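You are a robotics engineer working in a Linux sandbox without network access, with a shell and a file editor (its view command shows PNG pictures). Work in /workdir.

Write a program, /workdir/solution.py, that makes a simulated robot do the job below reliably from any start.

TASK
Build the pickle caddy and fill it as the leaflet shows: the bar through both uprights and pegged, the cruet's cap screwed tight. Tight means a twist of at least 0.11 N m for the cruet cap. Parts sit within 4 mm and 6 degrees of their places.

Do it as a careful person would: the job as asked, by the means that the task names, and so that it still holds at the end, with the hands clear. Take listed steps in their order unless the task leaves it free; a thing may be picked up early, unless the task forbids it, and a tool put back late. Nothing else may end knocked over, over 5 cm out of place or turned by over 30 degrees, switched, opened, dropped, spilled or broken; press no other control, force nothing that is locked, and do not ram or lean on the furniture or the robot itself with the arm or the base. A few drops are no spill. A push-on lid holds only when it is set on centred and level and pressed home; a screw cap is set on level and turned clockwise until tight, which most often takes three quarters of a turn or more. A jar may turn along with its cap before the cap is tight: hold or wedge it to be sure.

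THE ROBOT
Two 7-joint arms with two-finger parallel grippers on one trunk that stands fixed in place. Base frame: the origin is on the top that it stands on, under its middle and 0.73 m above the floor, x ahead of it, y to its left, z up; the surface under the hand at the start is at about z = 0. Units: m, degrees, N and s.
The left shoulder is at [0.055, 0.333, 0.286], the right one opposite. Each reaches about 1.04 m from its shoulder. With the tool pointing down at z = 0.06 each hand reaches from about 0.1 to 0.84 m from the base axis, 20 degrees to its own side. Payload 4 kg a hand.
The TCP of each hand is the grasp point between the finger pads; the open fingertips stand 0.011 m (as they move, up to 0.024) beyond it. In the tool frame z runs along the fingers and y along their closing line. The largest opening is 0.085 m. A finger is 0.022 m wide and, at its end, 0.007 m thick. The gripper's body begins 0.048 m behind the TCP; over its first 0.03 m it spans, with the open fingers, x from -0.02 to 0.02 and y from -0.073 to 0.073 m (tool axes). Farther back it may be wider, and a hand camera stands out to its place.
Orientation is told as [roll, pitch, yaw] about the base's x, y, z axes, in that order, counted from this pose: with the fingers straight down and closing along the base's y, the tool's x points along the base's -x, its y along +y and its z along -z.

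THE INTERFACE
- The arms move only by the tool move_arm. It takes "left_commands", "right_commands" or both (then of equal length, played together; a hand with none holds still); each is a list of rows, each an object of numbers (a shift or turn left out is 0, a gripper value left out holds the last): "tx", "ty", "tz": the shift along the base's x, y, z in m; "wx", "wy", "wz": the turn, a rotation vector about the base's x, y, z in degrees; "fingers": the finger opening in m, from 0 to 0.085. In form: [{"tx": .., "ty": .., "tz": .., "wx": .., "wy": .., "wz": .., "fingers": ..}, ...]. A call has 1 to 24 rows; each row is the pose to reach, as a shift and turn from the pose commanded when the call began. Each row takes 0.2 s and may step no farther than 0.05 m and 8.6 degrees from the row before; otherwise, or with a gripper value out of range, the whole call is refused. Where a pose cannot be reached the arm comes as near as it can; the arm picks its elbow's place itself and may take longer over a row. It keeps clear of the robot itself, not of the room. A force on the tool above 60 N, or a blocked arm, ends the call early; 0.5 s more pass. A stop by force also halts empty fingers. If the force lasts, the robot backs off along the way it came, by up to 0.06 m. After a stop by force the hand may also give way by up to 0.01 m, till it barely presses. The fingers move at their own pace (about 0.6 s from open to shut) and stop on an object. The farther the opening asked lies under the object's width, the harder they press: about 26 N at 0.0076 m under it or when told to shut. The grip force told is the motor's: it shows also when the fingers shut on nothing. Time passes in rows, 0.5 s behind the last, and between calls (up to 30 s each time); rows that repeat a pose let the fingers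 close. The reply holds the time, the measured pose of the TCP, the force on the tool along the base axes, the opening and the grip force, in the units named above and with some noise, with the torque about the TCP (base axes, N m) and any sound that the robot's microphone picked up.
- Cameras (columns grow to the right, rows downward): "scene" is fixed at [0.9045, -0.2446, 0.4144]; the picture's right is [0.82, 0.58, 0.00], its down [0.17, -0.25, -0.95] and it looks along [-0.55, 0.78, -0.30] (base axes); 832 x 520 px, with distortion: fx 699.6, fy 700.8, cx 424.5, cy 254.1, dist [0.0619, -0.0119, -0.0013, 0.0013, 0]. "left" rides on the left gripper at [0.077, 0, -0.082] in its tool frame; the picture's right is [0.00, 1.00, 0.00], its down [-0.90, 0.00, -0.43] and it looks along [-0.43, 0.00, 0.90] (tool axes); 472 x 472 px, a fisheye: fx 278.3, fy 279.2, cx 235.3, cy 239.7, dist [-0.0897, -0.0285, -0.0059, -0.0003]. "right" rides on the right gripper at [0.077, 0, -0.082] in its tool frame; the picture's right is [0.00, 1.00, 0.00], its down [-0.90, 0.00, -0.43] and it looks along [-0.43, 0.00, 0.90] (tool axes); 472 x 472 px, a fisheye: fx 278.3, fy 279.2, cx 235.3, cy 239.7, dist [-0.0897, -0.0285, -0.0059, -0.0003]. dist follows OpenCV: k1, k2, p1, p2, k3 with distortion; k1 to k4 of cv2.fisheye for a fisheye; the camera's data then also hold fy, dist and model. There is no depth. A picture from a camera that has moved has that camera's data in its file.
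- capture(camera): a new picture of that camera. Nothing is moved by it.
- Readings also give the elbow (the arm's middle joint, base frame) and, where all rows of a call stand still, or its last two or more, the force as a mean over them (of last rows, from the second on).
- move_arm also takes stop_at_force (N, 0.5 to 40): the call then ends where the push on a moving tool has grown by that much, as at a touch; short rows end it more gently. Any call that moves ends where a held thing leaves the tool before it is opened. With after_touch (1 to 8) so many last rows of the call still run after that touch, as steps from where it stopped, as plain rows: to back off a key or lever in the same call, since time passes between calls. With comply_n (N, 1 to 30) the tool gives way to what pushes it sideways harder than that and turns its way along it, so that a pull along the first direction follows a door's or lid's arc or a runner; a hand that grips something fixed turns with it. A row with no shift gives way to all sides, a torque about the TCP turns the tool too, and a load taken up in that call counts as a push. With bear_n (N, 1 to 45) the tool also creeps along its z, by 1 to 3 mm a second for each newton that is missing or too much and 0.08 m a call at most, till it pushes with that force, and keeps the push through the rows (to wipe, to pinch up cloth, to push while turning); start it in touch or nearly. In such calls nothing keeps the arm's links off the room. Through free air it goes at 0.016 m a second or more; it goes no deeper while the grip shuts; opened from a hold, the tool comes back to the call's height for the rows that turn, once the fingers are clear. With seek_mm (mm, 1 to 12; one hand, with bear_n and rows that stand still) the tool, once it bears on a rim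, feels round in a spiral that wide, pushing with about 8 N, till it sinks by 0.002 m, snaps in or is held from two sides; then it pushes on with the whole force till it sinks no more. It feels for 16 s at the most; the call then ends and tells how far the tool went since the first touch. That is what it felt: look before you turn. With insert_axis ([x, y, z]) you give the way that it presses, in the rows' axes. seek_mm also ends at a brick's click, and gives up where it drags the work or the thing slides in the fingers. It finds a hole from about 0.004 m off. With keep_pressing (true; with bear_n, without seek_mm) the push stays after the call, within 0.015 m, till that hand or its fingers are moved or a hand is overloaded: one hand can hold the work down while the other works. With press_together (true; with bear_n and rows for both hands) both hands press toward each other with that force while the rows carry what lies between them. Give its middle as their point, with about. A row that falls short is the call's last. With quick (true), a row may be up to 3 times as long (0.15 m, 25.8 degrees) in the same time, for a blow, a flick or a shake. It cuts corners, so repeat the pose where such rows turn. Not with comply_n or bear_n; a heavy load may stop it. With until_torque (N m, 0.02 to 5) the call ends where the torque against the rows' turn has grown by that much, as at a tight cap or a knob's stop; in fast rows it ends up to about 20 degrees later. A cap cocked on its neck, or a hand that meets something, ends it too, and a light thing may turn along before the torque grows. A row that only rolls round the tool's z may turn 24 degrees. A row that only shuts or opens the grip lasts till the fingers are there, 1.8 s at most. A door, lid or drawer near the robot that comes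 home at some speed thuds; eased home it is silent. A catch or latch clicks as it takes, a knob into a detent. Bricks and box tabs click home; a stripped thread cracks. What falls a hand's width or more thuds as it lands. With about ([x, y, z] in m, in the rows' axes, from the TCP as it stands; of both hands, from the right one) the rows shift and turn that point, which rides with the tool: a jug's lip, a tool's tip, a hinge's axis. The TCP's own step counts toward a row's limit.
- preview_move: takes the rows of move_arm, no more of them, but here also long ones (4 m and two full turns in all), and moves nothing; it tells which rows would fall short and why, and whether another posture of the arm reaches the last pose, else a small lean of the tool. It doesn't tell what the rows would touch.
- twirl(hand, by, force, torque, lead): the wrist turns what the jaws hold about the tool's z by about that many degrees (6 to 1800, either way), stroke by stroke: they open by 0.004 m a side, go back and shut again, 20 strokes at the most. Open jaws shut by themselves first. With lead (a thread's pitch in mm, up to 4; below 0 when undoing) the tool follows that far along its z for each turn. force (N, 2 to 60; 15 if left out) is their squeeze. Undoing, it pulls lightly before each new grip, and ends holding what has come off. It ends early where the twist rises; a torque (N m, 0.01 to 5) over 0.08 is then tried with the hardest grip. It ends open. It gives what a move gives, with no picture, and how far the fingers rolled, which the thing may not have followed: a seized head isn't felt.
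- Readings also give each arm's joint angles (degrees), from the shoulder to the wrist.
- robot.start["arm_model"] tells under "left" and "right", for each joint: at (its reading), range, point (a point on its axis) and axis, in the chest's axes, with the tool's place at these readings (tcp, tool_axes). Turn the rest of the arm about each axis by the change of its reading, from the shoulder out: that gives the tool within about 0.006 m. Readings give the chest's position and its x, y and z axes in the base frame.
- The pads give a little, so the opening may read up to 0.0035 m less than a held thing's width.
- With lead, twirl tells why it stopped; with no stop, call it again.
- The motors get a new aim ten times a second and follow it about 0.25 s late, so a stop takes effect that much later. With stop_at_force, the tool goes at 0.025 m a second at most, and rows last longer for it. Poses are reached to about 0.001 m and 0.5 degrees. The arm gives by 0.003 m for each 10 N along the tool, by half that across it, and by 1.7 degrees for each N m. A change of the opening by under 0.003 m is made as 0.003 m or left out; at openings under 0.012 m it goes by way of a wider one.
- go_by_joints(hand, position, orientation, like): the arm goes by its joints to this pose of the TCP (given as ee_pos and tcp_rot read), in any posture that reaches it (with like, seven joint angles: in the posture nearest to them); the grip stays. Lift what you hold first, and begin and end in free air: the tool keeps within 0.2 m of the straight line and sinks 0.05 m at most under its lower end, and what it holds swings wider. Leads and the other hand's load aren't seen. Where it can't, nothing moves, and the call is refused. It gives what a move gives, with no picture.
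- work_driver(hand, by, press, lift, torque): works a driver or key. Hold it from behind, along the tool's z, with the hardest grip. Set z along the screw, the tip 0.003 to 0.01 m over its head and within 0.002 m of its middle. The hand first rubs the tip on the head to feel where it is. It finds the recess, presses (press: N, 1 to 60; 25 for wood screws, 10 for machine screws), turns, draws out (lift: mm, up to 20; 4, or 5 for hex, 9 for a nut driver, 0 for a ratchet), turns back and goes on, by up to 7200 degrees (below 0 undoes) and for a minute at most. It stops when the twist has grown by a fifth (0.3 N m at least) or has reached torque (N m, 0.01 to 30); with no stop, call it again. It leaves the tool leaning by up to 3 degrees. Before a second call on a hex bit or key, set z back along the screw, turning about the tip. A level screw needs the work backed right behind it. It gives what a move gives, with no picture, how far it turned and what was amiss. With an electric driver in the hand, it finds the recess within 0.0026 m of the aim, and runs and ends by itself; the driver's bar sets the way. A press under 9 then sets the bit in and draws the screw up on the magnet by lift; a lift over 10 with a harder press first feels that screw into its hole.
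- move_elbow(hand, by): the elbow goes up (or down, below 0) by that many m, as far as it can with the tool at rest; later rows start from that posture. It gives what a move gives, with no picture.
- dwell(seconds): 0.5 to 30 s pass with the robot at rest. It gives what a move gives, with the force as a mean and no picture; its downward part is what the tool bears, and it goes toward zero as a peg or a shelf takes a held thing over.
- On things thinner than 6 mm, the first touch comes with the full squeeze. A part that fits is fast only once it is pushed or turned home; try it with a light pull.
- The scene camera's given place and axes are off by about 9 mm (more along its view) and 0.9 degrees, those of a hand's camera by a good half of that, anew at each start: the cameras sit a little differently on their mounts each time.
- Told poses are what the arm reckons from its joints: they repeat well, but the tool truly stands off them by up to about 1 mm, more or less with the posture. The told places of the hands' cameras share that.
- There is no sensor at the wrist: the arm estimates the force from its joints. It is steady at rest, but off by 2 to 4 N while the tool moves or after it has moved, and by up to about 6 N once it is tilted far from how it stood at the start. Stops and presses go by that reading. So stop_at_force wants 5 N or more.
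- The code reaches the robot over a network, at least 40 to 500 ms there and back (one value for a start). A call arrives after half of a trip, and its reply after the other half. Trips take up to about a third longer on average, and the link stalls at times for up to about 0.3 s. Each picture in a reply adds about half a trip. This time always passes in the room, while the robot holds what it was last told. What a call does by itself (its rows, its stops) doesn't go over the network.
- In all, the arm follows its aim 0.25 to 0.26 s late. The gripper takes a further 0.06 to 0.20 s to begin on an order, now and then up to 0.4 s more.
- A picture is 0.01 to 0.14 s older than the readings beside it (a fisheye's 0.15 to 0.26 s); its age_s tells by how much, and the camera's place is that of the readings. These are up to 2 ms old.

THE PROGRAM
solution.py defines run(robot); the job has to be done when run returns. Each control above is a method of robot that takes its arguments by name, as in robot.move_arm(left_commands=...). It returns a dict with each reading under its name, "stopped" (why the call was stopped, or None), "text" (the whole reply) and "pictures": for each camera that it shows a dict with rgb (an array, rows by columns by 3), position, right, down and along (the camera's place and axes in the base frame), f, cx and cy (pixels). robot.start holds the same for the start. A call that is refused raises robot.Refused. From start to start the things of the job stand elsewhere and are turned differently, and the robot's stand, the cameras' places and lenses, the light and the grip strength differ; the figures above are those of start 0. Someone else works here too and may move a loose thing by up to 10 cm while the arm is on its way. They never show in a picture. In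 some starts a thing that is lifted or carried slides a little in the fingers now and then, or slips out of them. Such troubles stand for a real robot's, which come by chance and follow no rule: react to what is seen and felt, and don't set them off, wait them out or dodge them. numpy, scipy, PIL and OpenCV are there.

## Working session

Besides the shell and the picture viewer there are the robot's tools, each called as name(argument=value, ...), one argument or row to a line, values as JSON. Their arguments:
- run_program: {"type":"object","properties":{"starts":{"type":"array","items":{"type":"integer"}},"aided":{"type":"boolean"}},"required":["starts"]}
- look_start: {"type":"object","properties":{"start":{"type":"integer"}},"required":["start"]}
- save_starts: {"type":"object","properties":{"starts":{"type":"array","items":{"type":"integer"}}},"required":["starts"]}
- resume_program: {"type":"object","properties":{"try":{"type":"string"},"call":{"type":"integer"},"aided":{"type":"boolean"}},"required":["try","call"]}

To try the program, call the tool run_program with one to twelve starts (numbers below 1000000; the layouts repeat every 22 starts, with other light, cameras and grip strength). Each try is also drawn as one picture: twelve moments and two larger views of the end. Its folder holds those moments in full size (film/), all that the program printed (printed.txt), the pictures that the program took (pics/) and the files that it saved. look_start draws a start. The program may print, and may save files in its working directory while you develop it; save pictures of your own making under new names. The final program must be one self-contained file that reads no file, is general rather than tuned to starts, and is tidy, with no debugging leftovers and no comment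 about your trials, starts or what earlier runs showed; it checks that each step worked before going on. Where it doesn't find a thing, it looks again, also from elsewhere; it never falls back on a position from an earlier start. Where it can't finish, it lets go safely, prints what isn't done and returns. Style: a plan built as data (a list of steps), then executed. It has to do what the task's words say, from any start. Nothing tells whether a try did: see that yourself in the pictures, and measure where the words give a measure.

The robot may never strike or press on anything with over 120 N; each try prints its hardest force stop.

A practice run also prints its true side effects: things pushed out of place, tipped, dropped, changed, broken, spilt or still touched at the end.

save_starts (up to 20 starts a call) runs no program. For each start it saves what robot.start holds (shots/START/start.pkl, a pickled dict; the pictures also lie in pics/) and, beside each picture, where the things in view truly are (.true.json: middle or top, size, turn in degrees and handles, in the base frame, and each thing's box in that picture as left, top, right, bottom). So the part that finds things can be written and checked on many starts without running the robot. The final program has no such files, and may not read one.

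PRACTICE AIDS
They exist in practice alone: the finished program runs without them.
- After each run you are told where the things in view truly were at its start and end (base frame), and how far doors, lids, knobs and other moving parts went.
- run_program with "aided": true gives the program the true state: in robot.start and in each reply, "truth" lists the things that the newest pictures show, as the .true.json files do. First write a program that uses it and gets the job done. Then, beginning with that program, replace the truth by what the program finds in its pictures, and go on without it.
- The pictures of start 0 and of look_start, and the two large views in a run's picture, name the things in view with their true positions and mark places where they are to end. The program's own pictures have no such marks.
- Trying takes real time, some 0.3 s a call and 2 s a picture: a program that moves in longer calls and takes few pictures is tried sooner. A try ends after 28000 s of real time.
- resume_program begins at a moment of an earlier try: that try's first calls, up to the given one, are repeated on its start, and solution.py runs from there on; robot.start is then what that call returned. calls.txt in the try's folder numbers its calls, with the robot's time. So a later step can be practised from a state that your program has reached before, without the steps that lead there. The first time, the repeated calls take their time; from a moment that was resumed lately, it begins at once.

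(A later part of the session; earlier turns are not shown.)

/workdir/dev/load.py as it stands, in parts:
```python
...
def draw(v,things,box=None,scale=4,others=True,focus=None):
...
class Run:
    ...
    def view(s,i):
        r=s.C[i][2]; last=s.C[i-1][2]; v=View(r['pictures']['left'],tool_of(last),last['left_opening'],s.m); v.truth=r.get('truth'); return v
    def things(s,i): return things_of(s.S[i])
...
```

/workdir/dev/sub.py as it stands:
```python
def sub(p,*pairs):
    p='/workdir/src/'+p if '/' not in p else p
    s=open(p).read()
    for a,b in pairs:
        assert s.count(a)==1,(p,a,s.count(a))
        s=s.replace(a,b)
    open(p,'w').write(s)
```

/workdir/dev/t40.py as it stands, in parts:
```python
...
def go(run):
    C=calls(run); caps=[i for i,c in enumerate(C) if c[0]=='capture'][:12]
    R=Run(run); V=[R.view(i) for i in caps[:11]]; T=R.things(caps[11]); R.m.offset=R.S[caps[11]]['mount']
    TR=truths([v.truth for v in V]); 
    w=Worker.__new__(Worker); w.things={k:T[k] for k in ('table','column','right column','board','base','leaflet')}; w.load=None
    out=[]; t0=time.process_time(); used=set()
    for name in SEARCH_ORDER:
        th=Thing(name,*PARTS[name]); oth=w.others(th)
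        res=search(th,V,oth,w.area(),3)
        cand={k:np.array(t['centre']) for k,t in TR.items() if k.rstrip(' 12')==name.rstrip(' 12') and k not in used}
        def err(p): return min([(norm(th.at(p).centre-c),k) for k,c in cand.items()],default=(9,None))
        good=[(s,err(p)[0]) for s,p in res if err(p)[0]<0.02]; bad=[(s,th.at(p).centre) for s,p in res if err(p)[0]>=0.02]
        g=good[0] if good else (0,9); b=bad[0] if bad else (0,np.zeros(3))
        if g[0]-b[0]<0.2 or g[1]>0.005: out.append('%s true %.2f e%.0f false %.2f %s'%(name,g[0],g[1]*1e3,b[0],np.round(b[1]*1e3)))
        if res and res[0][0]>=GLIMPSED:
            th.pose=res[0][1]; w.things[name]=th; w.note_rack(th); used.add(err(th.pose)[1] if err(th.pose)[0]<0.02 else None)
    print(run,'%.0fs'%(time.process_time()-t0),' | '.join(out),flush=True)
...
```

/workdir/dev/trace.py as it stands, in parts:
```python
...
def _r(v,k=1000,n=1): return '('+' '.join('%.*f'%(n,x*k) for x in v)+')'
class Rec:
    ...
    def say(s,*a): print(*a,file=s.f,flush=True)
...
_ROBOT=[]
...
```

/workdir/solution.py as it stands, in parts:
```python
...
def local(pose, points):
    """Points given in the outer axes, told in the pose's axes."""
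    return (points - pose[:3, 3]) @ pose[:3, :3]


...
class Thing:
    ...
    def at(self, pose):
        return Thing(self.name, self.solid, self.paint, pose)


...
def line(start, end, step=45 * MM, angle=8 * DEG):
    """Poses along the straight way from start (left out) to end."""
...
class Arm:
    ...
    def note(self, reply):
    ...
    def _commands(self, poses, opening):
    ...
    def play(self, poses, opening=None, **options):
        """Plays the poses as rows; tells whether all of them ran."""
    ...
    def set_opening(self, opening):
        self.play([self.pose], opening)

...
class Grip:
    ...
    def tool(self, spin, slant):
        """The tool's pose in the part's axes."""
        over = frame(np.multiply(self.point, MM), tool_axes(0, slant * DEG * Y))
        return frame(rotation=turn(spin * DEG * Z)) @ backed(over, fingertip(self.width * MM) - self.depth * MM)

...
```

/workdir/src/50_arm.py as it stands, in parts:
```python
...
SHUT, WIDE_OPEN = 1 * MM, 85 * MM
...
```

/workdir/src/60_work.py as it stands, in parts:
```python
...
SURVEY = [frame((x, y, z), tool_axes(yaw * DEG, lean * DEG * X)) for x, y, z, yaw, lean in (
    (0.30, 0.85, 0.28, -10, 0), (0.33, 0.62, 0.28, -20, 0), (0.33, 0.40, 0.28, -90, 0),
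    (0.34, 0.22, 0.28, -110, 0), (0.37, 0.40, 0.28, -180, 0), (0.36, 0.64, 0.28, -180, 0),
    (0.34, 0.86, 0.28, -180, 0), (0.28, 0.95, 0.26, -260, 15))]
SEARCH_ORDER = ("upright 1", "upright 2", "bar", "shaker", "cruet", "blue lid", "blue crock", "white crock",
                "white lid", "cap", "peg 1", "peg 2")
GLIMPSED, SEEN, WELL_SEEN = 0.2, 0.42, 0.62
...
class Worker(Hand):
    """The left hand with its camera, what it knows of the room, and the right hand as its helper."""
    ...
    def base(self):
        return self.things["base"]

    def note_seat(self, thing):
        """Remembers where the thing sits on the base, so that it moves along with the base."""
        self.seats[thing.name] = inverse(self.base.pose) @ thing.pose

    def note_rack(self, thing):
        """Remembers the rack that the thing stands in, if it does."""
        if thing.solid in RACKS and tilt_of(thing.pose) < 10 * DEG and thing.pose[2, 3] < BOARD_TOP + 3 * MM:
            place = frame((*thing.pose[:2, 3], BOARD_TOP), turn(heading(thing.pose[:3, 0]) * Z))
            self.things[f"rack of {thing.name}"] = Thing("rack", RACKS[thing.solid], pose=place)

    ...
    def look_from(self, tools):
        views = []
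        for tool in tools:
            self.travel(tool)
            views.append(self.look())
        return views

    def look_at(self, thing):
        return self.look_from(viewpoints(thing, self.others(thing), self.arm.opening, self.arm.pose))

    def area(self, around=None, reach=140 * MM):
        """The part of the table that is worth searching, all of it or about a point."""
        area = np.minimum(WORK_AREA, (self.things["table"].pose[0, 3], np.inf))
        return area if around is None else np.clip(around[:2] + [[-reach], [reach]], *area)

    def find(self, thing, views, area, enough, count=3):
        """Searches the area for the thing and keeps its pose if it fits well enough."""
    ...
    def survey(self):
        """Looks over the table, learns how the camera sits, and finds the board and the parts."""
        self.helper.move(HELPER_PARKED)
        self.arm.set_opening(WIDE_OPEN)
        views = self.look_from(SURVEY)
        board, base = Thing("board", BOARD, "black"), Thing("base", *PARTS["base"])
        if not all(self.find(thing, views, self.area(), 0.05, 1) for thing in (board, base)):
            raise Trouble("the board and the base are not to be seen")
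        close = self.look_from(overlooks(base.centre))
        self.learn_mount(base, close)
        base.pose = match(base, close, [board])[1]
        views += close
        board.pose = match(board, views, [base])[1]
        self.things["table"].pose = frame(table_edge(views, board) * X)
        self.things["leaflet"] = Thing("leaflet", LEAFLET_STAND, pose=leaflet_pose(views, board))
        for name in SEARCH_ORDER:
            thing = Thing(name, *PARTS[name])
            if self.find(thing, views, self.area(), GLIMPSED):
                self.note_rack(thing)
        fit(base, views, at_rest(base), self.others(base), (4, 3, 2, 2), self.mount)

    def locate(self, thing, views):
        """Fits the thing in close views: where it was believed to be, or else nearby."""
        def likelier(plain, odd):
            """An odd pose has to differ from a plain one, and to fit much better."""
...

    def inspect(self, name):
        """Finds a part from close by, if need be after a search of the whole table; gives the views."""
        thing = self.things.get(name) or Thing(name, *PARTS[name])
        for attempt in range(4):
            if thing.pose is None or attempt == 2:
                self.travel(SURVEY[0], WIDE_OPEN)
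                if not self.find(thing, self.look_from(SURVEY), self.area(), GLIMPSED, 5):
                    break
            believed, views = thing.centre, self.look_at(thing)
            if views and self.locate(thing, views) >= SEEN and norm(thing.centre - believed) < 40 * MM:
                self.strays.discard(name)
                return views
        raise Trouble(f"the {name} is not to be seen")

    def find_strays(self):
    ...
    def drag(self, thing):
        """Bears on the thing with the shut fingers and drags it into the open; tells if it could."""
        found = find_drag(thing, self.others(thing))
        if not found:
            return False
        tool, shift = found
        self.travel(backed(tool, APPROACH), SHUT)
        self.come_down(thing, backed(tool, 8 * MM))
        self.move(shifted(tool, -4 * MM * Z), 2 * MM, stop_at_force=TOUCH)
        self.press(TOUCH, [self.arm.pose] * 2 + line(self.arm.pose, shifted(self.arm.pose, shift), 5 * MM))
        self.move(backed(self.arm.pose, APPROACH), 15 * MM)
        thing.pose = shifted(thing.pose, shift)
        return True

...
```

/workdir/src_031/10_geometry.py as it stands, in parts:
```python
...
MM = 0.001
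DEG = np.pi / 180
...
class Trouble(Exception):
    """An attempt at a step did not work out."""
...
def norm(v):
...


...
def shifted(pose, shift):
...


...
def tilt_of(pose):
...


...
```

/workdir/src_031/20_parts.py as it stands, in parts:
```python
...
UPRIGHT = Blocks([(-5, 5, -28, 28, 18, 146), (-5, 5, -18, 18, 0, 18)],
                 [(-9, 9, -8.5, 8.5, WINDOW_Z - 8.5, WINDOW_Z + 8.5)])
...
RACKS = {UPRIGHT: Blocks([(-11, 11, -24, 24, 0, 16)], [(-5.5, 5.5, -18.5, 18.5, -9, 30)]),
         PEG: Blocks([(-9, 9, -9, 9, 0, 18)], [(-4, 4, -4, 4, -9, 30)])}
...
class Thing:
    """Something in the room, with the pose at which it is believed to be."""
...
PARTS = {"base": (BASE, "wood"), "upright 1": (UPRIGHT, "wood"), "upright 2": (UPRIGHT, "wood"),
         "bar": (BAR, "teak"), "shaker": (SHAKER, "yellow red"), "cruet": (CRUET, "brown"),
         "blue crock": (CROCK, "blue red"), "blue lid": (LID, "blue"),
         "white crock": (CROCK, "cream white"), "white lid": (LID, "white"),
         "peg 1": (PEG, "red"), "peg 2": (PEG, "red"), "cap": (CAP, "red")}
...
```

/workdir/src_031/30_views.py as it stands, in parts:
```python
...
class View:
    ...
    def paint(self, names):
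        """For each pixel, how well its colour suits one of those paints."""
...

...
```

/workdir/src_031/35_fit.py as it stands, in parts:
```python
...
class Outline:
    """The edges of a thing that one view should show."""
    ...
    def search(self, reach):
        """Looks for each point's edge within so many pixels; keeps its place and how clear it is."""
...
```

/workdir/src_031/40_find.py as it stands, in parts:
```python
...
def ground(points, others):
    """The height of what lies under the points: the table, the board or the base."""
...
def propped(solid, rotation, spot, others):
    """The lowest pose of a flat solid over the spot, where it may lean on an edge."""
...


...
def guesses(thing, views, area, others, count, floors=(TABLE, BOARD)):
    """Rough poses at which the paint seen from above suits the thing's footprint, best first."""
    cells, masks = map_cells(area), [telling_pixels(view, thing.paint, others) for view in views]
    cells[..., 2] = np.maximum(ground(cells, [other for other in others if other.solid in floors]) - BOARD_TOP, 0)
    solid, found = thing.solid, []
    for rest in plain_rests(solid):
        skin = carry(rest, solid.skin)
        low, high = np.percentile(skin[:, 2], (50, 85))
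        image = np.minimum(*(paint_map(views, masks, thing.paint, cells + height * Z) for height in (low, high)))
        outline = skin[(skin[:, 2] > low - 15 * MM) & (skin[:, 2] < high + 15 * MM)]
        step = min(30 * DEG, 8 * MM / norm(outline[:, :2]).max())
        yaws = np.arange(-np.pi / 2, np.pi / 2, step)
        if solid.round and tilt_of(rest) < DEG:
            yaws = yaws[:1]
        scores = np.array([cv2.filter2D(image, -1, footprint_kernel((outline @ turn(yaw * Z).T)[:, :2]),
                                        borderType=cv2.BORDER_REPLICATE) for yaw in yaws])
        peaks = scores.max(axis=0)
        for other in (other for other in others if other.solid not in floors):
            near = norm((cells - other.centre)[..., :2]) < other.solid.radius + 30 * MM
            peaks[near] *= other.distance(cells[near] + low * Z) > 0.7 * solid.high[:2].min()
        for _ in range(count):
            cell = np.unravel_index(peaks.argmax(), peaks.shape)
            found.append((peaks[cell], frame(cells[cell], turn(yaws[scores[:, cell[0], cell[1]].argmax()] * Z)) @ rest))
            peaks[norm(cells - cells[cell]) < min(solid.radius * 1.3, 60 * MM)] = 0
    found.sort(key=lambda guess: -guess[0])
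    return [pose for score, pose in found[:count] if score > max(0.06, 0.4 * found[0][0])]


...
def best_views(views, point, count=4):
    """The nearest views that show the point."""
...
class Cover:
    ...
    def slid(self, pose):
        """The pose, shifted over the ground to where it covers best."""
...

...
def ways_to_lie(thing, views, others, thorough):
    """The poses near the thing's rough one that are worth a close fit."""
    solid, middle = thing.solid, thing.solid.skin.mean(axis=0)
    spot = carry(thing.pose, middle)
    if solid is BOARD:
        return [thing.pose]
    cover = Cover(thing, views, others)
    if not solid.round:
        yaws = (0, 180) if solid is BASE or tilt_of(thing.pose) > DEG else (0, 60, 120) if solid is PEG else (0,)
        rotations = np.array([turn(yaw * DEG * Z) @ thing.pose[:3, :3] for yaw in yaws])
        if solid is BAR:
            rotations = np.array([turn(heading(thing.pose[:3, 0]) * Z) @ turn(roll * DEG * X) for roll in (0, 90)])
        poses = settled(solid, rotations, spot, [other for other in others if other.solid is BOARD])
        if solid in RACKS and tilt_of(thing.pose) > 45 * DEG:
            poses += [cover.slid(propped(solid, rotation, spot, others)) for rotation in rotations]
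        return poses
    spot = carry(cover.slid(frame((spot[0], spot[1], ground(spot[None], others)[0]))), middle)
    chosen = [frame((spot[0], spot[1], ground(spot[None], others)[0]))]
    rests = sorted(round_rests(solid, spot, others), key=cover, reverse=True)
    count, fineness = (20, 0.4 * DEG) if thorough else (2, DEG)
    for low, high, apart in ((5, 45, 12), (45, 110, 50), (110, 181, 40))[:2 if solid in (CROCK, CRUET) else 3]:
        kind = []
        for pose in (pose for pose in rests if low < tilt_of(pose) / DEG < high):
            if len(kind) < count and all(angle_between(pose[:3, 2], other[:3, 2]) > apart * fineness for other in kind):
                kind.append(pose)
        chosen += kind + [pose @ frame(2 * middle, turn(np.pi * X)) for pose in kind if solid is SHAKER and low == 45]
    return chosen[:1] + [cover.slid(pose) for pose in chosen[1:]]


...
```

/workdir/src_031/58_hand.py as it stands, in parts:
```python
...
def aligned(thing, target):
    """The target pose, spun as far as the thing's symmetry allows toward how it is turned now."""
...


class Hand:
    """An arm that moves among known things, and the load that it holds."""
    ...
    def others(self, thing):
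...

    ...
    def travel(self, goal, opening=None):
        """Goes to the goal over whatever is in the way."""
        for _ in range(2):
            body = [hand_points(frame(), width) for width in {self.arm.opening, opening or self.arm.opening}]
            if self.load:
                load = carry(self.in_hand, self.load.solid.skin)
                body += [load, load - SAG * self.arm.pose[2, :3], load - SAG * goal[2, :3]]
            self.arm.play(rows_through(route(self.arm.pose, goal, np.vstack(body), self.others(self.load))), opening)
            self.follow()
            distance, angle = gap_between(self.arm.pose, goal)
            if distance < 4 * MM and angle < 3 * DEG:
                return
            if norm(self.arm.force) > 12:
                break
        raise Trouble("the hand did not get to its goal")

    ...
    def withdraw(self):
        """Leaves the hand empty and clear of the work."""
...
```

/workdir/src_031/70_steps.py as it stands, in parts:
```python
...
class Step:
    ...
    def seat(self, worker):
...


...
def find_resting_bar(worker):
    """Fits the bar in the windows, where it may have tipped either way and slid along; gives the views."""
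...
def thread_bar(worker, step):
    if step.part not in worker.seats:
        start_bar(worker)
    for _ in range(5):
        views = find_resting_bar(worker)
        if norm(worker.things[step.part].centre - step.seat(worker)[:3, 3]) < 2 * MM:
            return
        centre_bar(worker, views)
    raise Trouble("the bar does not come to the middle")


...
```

```bash
cd /workdir/dev; export OMP_NUM_THREADS=1 OPENBLAS_NUM_THREADS=1; cat /tmp/o1 /tmp/o2 | tail -n +18 | grep -v "s $" | tail -12; pkill -f t40.py; cat > t41.py <<'EOF'
from load import *
R=Run('032_start47'); caps=R.caps[:11]; V=[R.view(i) for i in caps]; T=R.things(R.caps[11]); R.m.offset=R.S[R.caps[11]]['mount']
w=Worker.__new__(Worker); w.things={k:T[k] for k in ('table','column','right column','board','base','leaflet','upright 1')}; w.load=None
th=Thing('upright 2',*PARTS['upright 2']); oth=w.others(th); res=search(th,V,oth,w.area(),3); th.pose=res[0][1]; print(res[0][0],th.centre)
vs=best_views(V,th.centre); ims=[draw(v,[th,T['leaflet']],box=200,scale=2) for v in vs]; print([len(Outline(v,th,oth)) for v in vs])
ims2=[]
for v in vs:
    rgb=v.rgb; v.rgb=(np.dstack([v.paint('wood')]*3)*255).astype(np.uint8); ims2.append(draw(v,[th,T['leaflet']],box=200,scale=2))
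cv2.imwrite('/tmp/a.png',np.vstack([np.hstack(ims),np.hstack(ims2)])[...,::-1])
EOF
python3 t41.py
```

```text
032_start43 21s blue crock true 0.35 e9 false 0.09 [214. 287.  26.]
028_start47 28s upright 2 true 0.42 e3 false 0.47 [117. 890.  73.]
028_start55 27s cruet true 0.38 e6 false 0.13 [365. 437.  49.]
028_start57 27s white crock true 0.36 e18 false 0.33 [108. 644.  29.]
030_start47 27s upright 2 true 0.39 e8 false 0.43 [118. 889.  73.]
032_start47 15s upright 1 true 0.70 e1 false 0.57 [114. 890.  73.] | upright 2 true 0.41 e8 false 0.57 [114. 890.  73.]
0.5702981735930457 [0.11359547 0.88985469 0.07297369]
[344, 169, 230]
```

View /tmp/a.png

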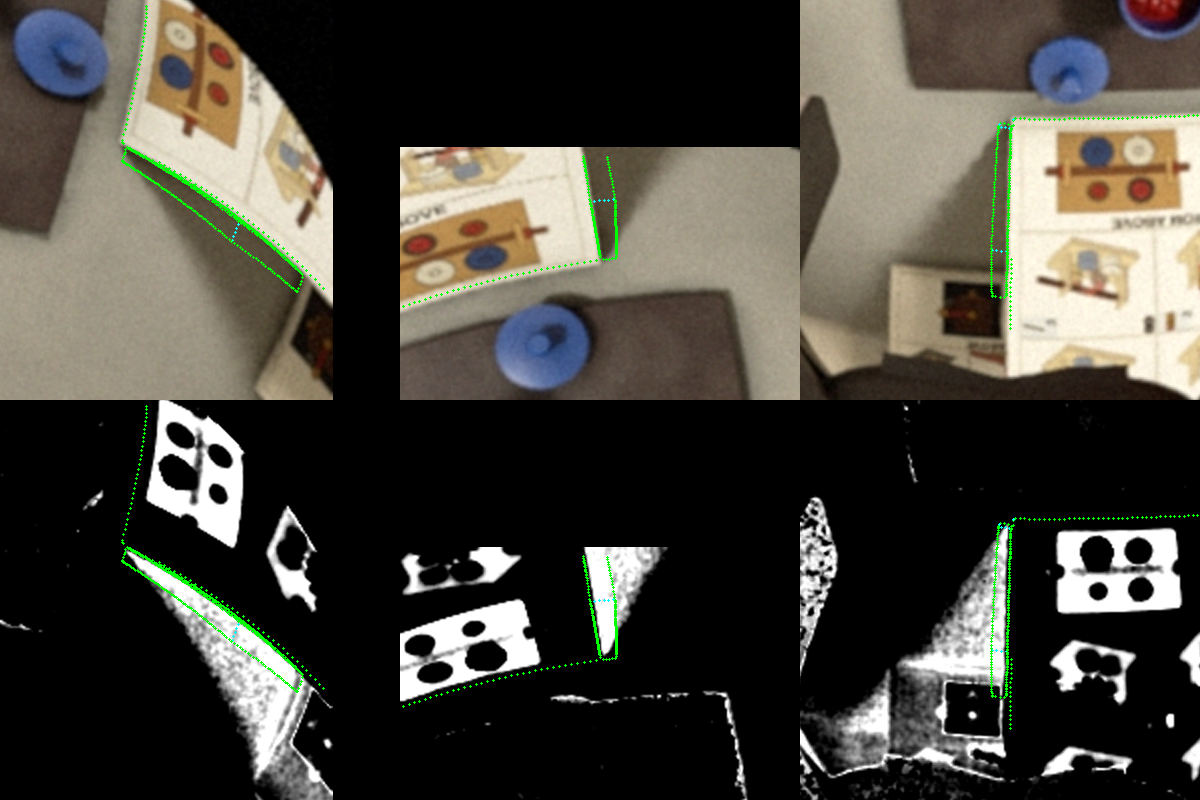

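```bash
cd /workdir/dev; export OMP_NUM_THREADS=1 OPENBLAS_NUM_THREADS=1; python3 - <<'EOF'
from sub import sub
sub('40_find.py',
('''        peaks = scores.max(axis=0)
''','''        peaks = scores.max(axis=0)
        if solid in RACKS and tilt_of(rest) < DEG:  # it stands only in a rack, and the racks are on the board
            peaks *= ground(cells, others) > 0
'''),
('''            poses += [cover.slid(propped(solid, rotation, spot, others)) for rotation in rotations]
        return poses
''','''            poses += [cover.slid(propped(solid, rotation, spot, others)) for rotation in rotations]
        elif solid is UPRIGHT:
            poses += [shifted(poses[0], aside * MM * poses[0][:3, 0]) for aside in (-6, 6)]
        return poses
'''))
EOF
sed -i 's/if g\[0\]-b\[0\]<0.2 or g\[1\]>0.005:/if g[0]-b[0]<0.2 or g[1]>0.005 or ("upr" in name and g[0]<0.6):/' t40.py
L=$(ls ../runs | grep "^03[012]\|^028_start\(37\|47\|51\|55\|56\|57\)"); A=$(echo "$L" | awk 'NR%2'); B=$(echo "$L" | awk 'NR%2==0'); (timeout 570 python3 t40.py $A > /tmp/o1 2>&1 &  timeout 570 python3 t40.py $B > /tmp/o2 2>&1; wait); cat /tmp/o1 /tmp/o2 | grep -v "s $"; cat /tmp/o1 /tmp/o2 | wc -l
```

```text
028_start37 27s white lid true 0.71 e9 false 0.19 [ 72. 827.  13.] | cap true 0.55 e7 false 0.29 [478. 954.  30.]
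028_start56 22s cap true 0.00 e9000 false 0.24 [461. 958.  26.]
030_start43 22s blue crock true 0.36 e9 false 0.09 [215. 288.  26.]
030_start56 22s cap true 0.44 e8 false 0.29 [460. 956.  30.]
030_start59 21s blue crock true 0.44 e5 false 0.05 [482. 942.  38.] | white lid true 0.50 e6 false 0.20 [541. 289.  18.]
031_start65 20s blue crock true 0.34 e11 false 0.12 [217. 269.  37.]
032_start43 23s blue crock true 0.36 e9 false 0.09 [214. 287.  26.]
032_start62 18s white lid true 0.58 e8 false 0.10 [490. 131.  13.]
028_start55 23s cruet true 0.38 e6 false 0.13 [365. 437.  49.]
028_start57 20s white crock true 0.36 e18 false 0.33 [108. 644.  29.]
38
```

```bash
cd /workdir/dev; export OMP_NUM_THREADS=1 OPENBLAS_NUM_THREADS=1; grep -h "white crock" ../runs/028_start57/log.txt | head -4 | cut -c1-150; grep -h "blue crock" ../runs/031_start65/log.txt | head -4| cut -c1-150; python3 - <<'EOF'
from sub import sub
sub('60_work.py',
('''    def inspect(self, name):
        """Finds a part from close by, if need be after a search of the whole table; gives the views."""
        thing = self.things.get(name) or Thing(name, *PARTS[name])
        for attempt in range(4):
            if thing.pose is None or attempt == 2:
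                self.travel(SURVEY[0], WIDE_OPEN)
                if not self.find(thing, self.look_from(SURVEY), self.area(), GLIMPSED, 5):
                    break
            believed, views = thing.centre, self.look_at(thing)
            if views and self.locate(thing, views) >= SEEN and norm(thing.centre - believed) < 40 * MM:
                self.strays.discard(name)
                return views
        raise Trouble(f"the {name} is not to be seen")
''','''    def likely_poses(self, thing):
        """Where to look for the thing: where it is believed to be, then where a search of the whole table points."""
        if thing.pose is not None:
            yield thing.pose
        self.travel(SURVEY[0], WIDE_OPEN)
        results = search(thing, self.look_from(SURVEY), self.others(thing), self.area(), 5)
        yield from (pose for score, pose in results[:3] if score >= GLIMPSED)

    def inspect(self, name):
        """Finds a part from close by; gives the views."""
        thing = self.things.get(name) or Thing(name, *PARTS[name])
        for pose in self.likely_poses(thing):
            thing.pose, self.things[name] = pose, thing
            for _ in range(2):
                believed, views = thing.centre, self.look_at(thing)
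                if views and self.locate(thing, views) >= SEEN and norm(thing.centre - believed) < 40 * MM:
                    self.strays.discard(name)
                    return views
        raise Trouble(f"the {name} is not to be seen")
'''),
('''self.arm.pose, shift), 5 * MM))''','''self.arm.pose, shift), 2.5 * MM))'''))
EOF
grep -n "def find(" -A9 ../src/60_work.py; grep -n "self.find(" ../src/*.py
```

```text
    white crock (472.5 247.4 26.0) T0.0 err(3.5 -8.6 -12.0) trueT0
==== STEP white crock call 85 t164
LOCATE 0.83 white crock (470.0 255.5 39.3) T0.4 err(1.0 -0.5 1.3) trueT0 sc(21 19 26 17 16 20) cpu2
TAKE white crock cost1.3 grip[0, 0, 38] tilt0 roll-22>-62
    blue crock (530.7 796.4 36.2) T43.9 err(-10.3 -6.6 3.2) trueT18
==== STEP blue crock call 109 t219
LOCATE 0.63 blue crock (540.8 802.9 32.4) T17.7 err(-0.2 -0.1 -0.6) trueT18 sc(23 19 19 16 19 22) cpu4
SET_RIGHT blue crock
76:    def find(self, thing, views, area, enough, count=3):
77-        """Searches the area for the thing and keeps its pose if it fits well enough."""
78-        results = search(thing, views, self.others(thing), area, count)
79-        if not results or results[0][0] < enough:
80-            return False
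81-        thing.pose = results[0][1]
82-        self.things[thing.name] = thing
83-        return True
84-
85-    def learn_mount(self, base, views):
../src/60_work.py:100:        if not all(self.find(thing, views, self.area(), 0.05, 1) for thing in (board, base)):
../src/60_work.py:111:            if self.find(thing, views, self.area(), GLIMPSED):
```

```bash
cd /workdir; grep -h "stopped in row" runs/02[3-9]*/log.txt runs/03*/log.txt | grep -v "stop_a\|bear_n" | sed -E 's/.*stopped in row [0-9]+ //' | cut -c1-110 | sed -E 's/[0-9]+/N/g' | sort | uniq -c | sort -rn | head; grep -l "passed its limit" runs/02[3-9]*/log.txt runs/03*/log.txt; grep -c "did not get to its goal" runs/02[3-9]*/log.txt runs/03*/log.txt | grep -v ":0"
```

```text
      9 (left hand): the held thing left the tool; the commanded pose is now the measured one']
      4 (left hand): the force on the tool passed its limit at N N (the readings are from after the stop); the comman
      2 (right hand): the held thing left the tool; the commanded pose is now the measured one']
      1 (left hand): the arm was blocked; the commanded pose is now the measured one']
runs/027_start27/log.txt
runs/032_start47/log.txt
runs/032_start62/log.txt
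runs/024_start11/log.txt:5
runs/024_start18/log.txt:8
runs/024_start3/log.txt:1
runs/024_start7/log.txt:8
runs/027_start27/log.txt:1
runs/027_start33/log.txt:2
runs/027_start34/log.txt:3
runs/032_start47/log.txt:2
```

```bash
cd /workdir; grep -h -B12 -A6 "passed its limit" runs/027_start27/log.txt | grep -v "dwel\|capt" | sed -E 's/ \(-?[0-9]+( -?[0-9]+){6}\)//' | cut -c1-220
```

```text
LOCATE 0.57 cap (390.6 649.3 99.7) T29.2 err(-1.4 -2.7 -0.3) trueT0 sc(61 54 57 60 59 53) cpu8
SET_RIGHT cap
TAKE cap cost4.5 grip[0, 0, 8] tilt29 roll70>46
  #482 move 5  t884 (369.7 627.1 153.8) (-28.6 6.2 148.9) F(2.0 0.6 -1.2) T(-0.11 0.20 0.04) op50.4 
  #485 move 1  t887 (376.3 632.0 146.6) (-24.8 5.3 150.7) F(1.9 0.3 -1.4) T(0.00 0.30 0.14) op50.4 
  #486 move 9 stop_a=8 t889 (387.8 645.8 109.9) (-24.8 5.2 150.7) F(2.7 0.4 -1.4) T(0.04 0.35 0.23) op50.4 
  #487 move 1  t890 (387.5 645.9 111.2) (-24.9 5.3 150.7) F(2.4 0.5 -1.2) T(0.06 0.27 0.23) op34.1 
TAKE cap (390.9 649.5 99.4) T25.3 err(-1.1 -2.5 -0.6) trueT0 sc(61 61) cpu0
  #488 move 4  t892 (387.8 645.2 135.0) (-24.8 5.3 150.7) F(2.2 0.8 -2.8) T(-0.14 0.27 0.04) op34.1 
  #489 move 13  t896 (361.7 516.5 105.2) (0.6 0.7 165.6) F(0.7 0.2 3.8) T(-0.03 0.21 0.12) op34.1 ['stopped in row 13 (left hand): the force on the tool passed its limit at 62 N (the readings are from after the stop); th
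  #490 move 4  t898 (361.3 519.3 105.3) (1.3 0.7 165.5) F(-0.6 -0.7 5.6) T(-0.14 0.37 0.03) op33.7 ['stopped in row 4 (left hand): the force on the tool passed its limit at 90 N (the readings are from after the stop); th
!!!! TROUBLE the hand did not get to its goal
RECOVER 
  #491 move 4  t899 (361.2 518.2 129.5) (0.3 1.1 165.5) F(1.1 0.8 -0.7) T(-0.16 0.35 0.06) op33.7 
  #492 move 12  t902 (387.4 646.2 136.1) (-24.9 5.0 150.8) F(1.3 1.3 -1.6) T(-0.17 0.05 0.07) op33.7 
```

```bash
cd /workdir/dev; export OMP_NUM_THREADS=1 OPENBLAS_NUM_THREADS=1; python3 - <<'EOF'
from sub import sub
sub('60_work.py',
('''    def find(self, thing, views, area, enough, count=3):
        """Searches the area for the thing and keeps its pose if it fits well enough."""
        results = search(thing, views, self.others(thing), area, count)
''','''    def find(self, thing, views, enough, count=3):
        """Searches the table for the thing and keeps its pose if it fits well enough."""
        results = search(thing, views, self.others(thing), self.area(), count)
'''),
('self.find(thing, views, self.area(), 0.05, 1)','self.find(thing, views, 0.05, 1)'),
('''        for name in SEARCH_ORDER:
            thing = Thing(name, *PARTS[name])
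            if self.find(thing, views, self.area(), GLIMPSED):
                self.note_rack(thing)
''','''        for name in SEARCH_ORDER:
            self.find(Thing(name, *PARTS[name]), views, GLIMPSED)
        for solid in RACKS:  # of two like parts, each goes to the end of the base that is nearer to it
            twins = [thing for thing in self.things.values() if thing.solid is solid]
            poses = sorted((twin.pose for twin in twins), key=lambda pose: local(base.pose, pose[:3, 3])[0])
            for twin, pose in zip(twins, poses):
                twin.pose = pose
                self.note_rack(twin)
'''))
sub('70_steps.py',
('''        views = find_resting_bar(worker)
        if norm(worker.things[step.part].centre - step.seat(worker)[:3, 3]) < 2 * MM:
            return
''','''        views, bar, seat = find_resting_bar(worker), worker.things[step.part], step.seat(worker)
        if norm(bar.centre - seat[:3, 3]) < 2 * MM:
            bar.pose = aligned(bar.at(seat), bar.pose)
            worker.note_seat(bar)
            return
'''))
sub('58_hand.py',('''            if norm(self.arm.force) > 12:
''','''            if self.arm.stopped or norm(self.arm.force) > 12:
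'''))
EOF
cat > pegdrop.py <<'EOF'


# ---- dev only: let the pegs fall near the caddy, to practise the recovery
_RNG=[]; _DROPPED=set()
_carry_to=Hand.carry_to
def _carry_drop(self,tool):
    R=_ROBOT[0]
    if not _RNG: _RNG.append(np.random.default_rng(int(np.asarray(R.start['pictures']['left']['rgb']).sum())))
    rng=_RNG[0]; name=self.load.name
    if self.arm.side!='left' or name in _DROPPED or not name.startswith('peg'): return _carry_to(self,tool)
    _DROPPED.add(name); play=self.arm.play; n=[0]
    def dropping(poses,opening=None,**o):
        n[0]+=1
        if n[0]<2: return play(poses,opening,**o)
        self.arm.play=play; reach=rng.uniform(0.01,0.09)
        k=next(i for i,p in enumerate(poses) if norm((p[:3,3]-tool[:3,3])[:2])<reach); k0=max(0,k-6)
        if k0: play(poses[:k0])
        rows=line(self.arm.pose,poses[k0])+poses[k0+1:k+1]; rows+=rows[-1:]
        cmd=self.arm._commands(rows,None)
        for r in cmd['left_commands'][-2:]: r['fingers']=min(0.085,(self.grip.width+6)*MM)
        self.arm.note(R.move_arm(**cmd)); R.say('DROP',name,'row',k,'of',len(poses),_r(self.arm.pose[:3,3]))
        self.arm.set_opening(max(0,self.grip.width-8)*MM); return False
    self.arm.play=dropping
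    try: return _carry_to(self,tool)
    finally: self.arm.play=play
Hand.carry_to=_carry_drop
_co=carry_out
def carry_out(w,step):
    if _co(w,step,4 if step.part.startswith('peg') else 8): return True
    print('GAVE UP',step.part); w.withdraw()
    return step.part=='peg 1'
def review(w): return []
EOF
cd ..; ./build.sh; awk 'length>120{print FILENAME": "FNR}' src/*.py; python3 -m pyflakes solution.py 2>/dev/null | head;  ./build.sh dev/trace.py dev/pegdrop.py; python3 -c "import solution"
```

```text
(no output)
```

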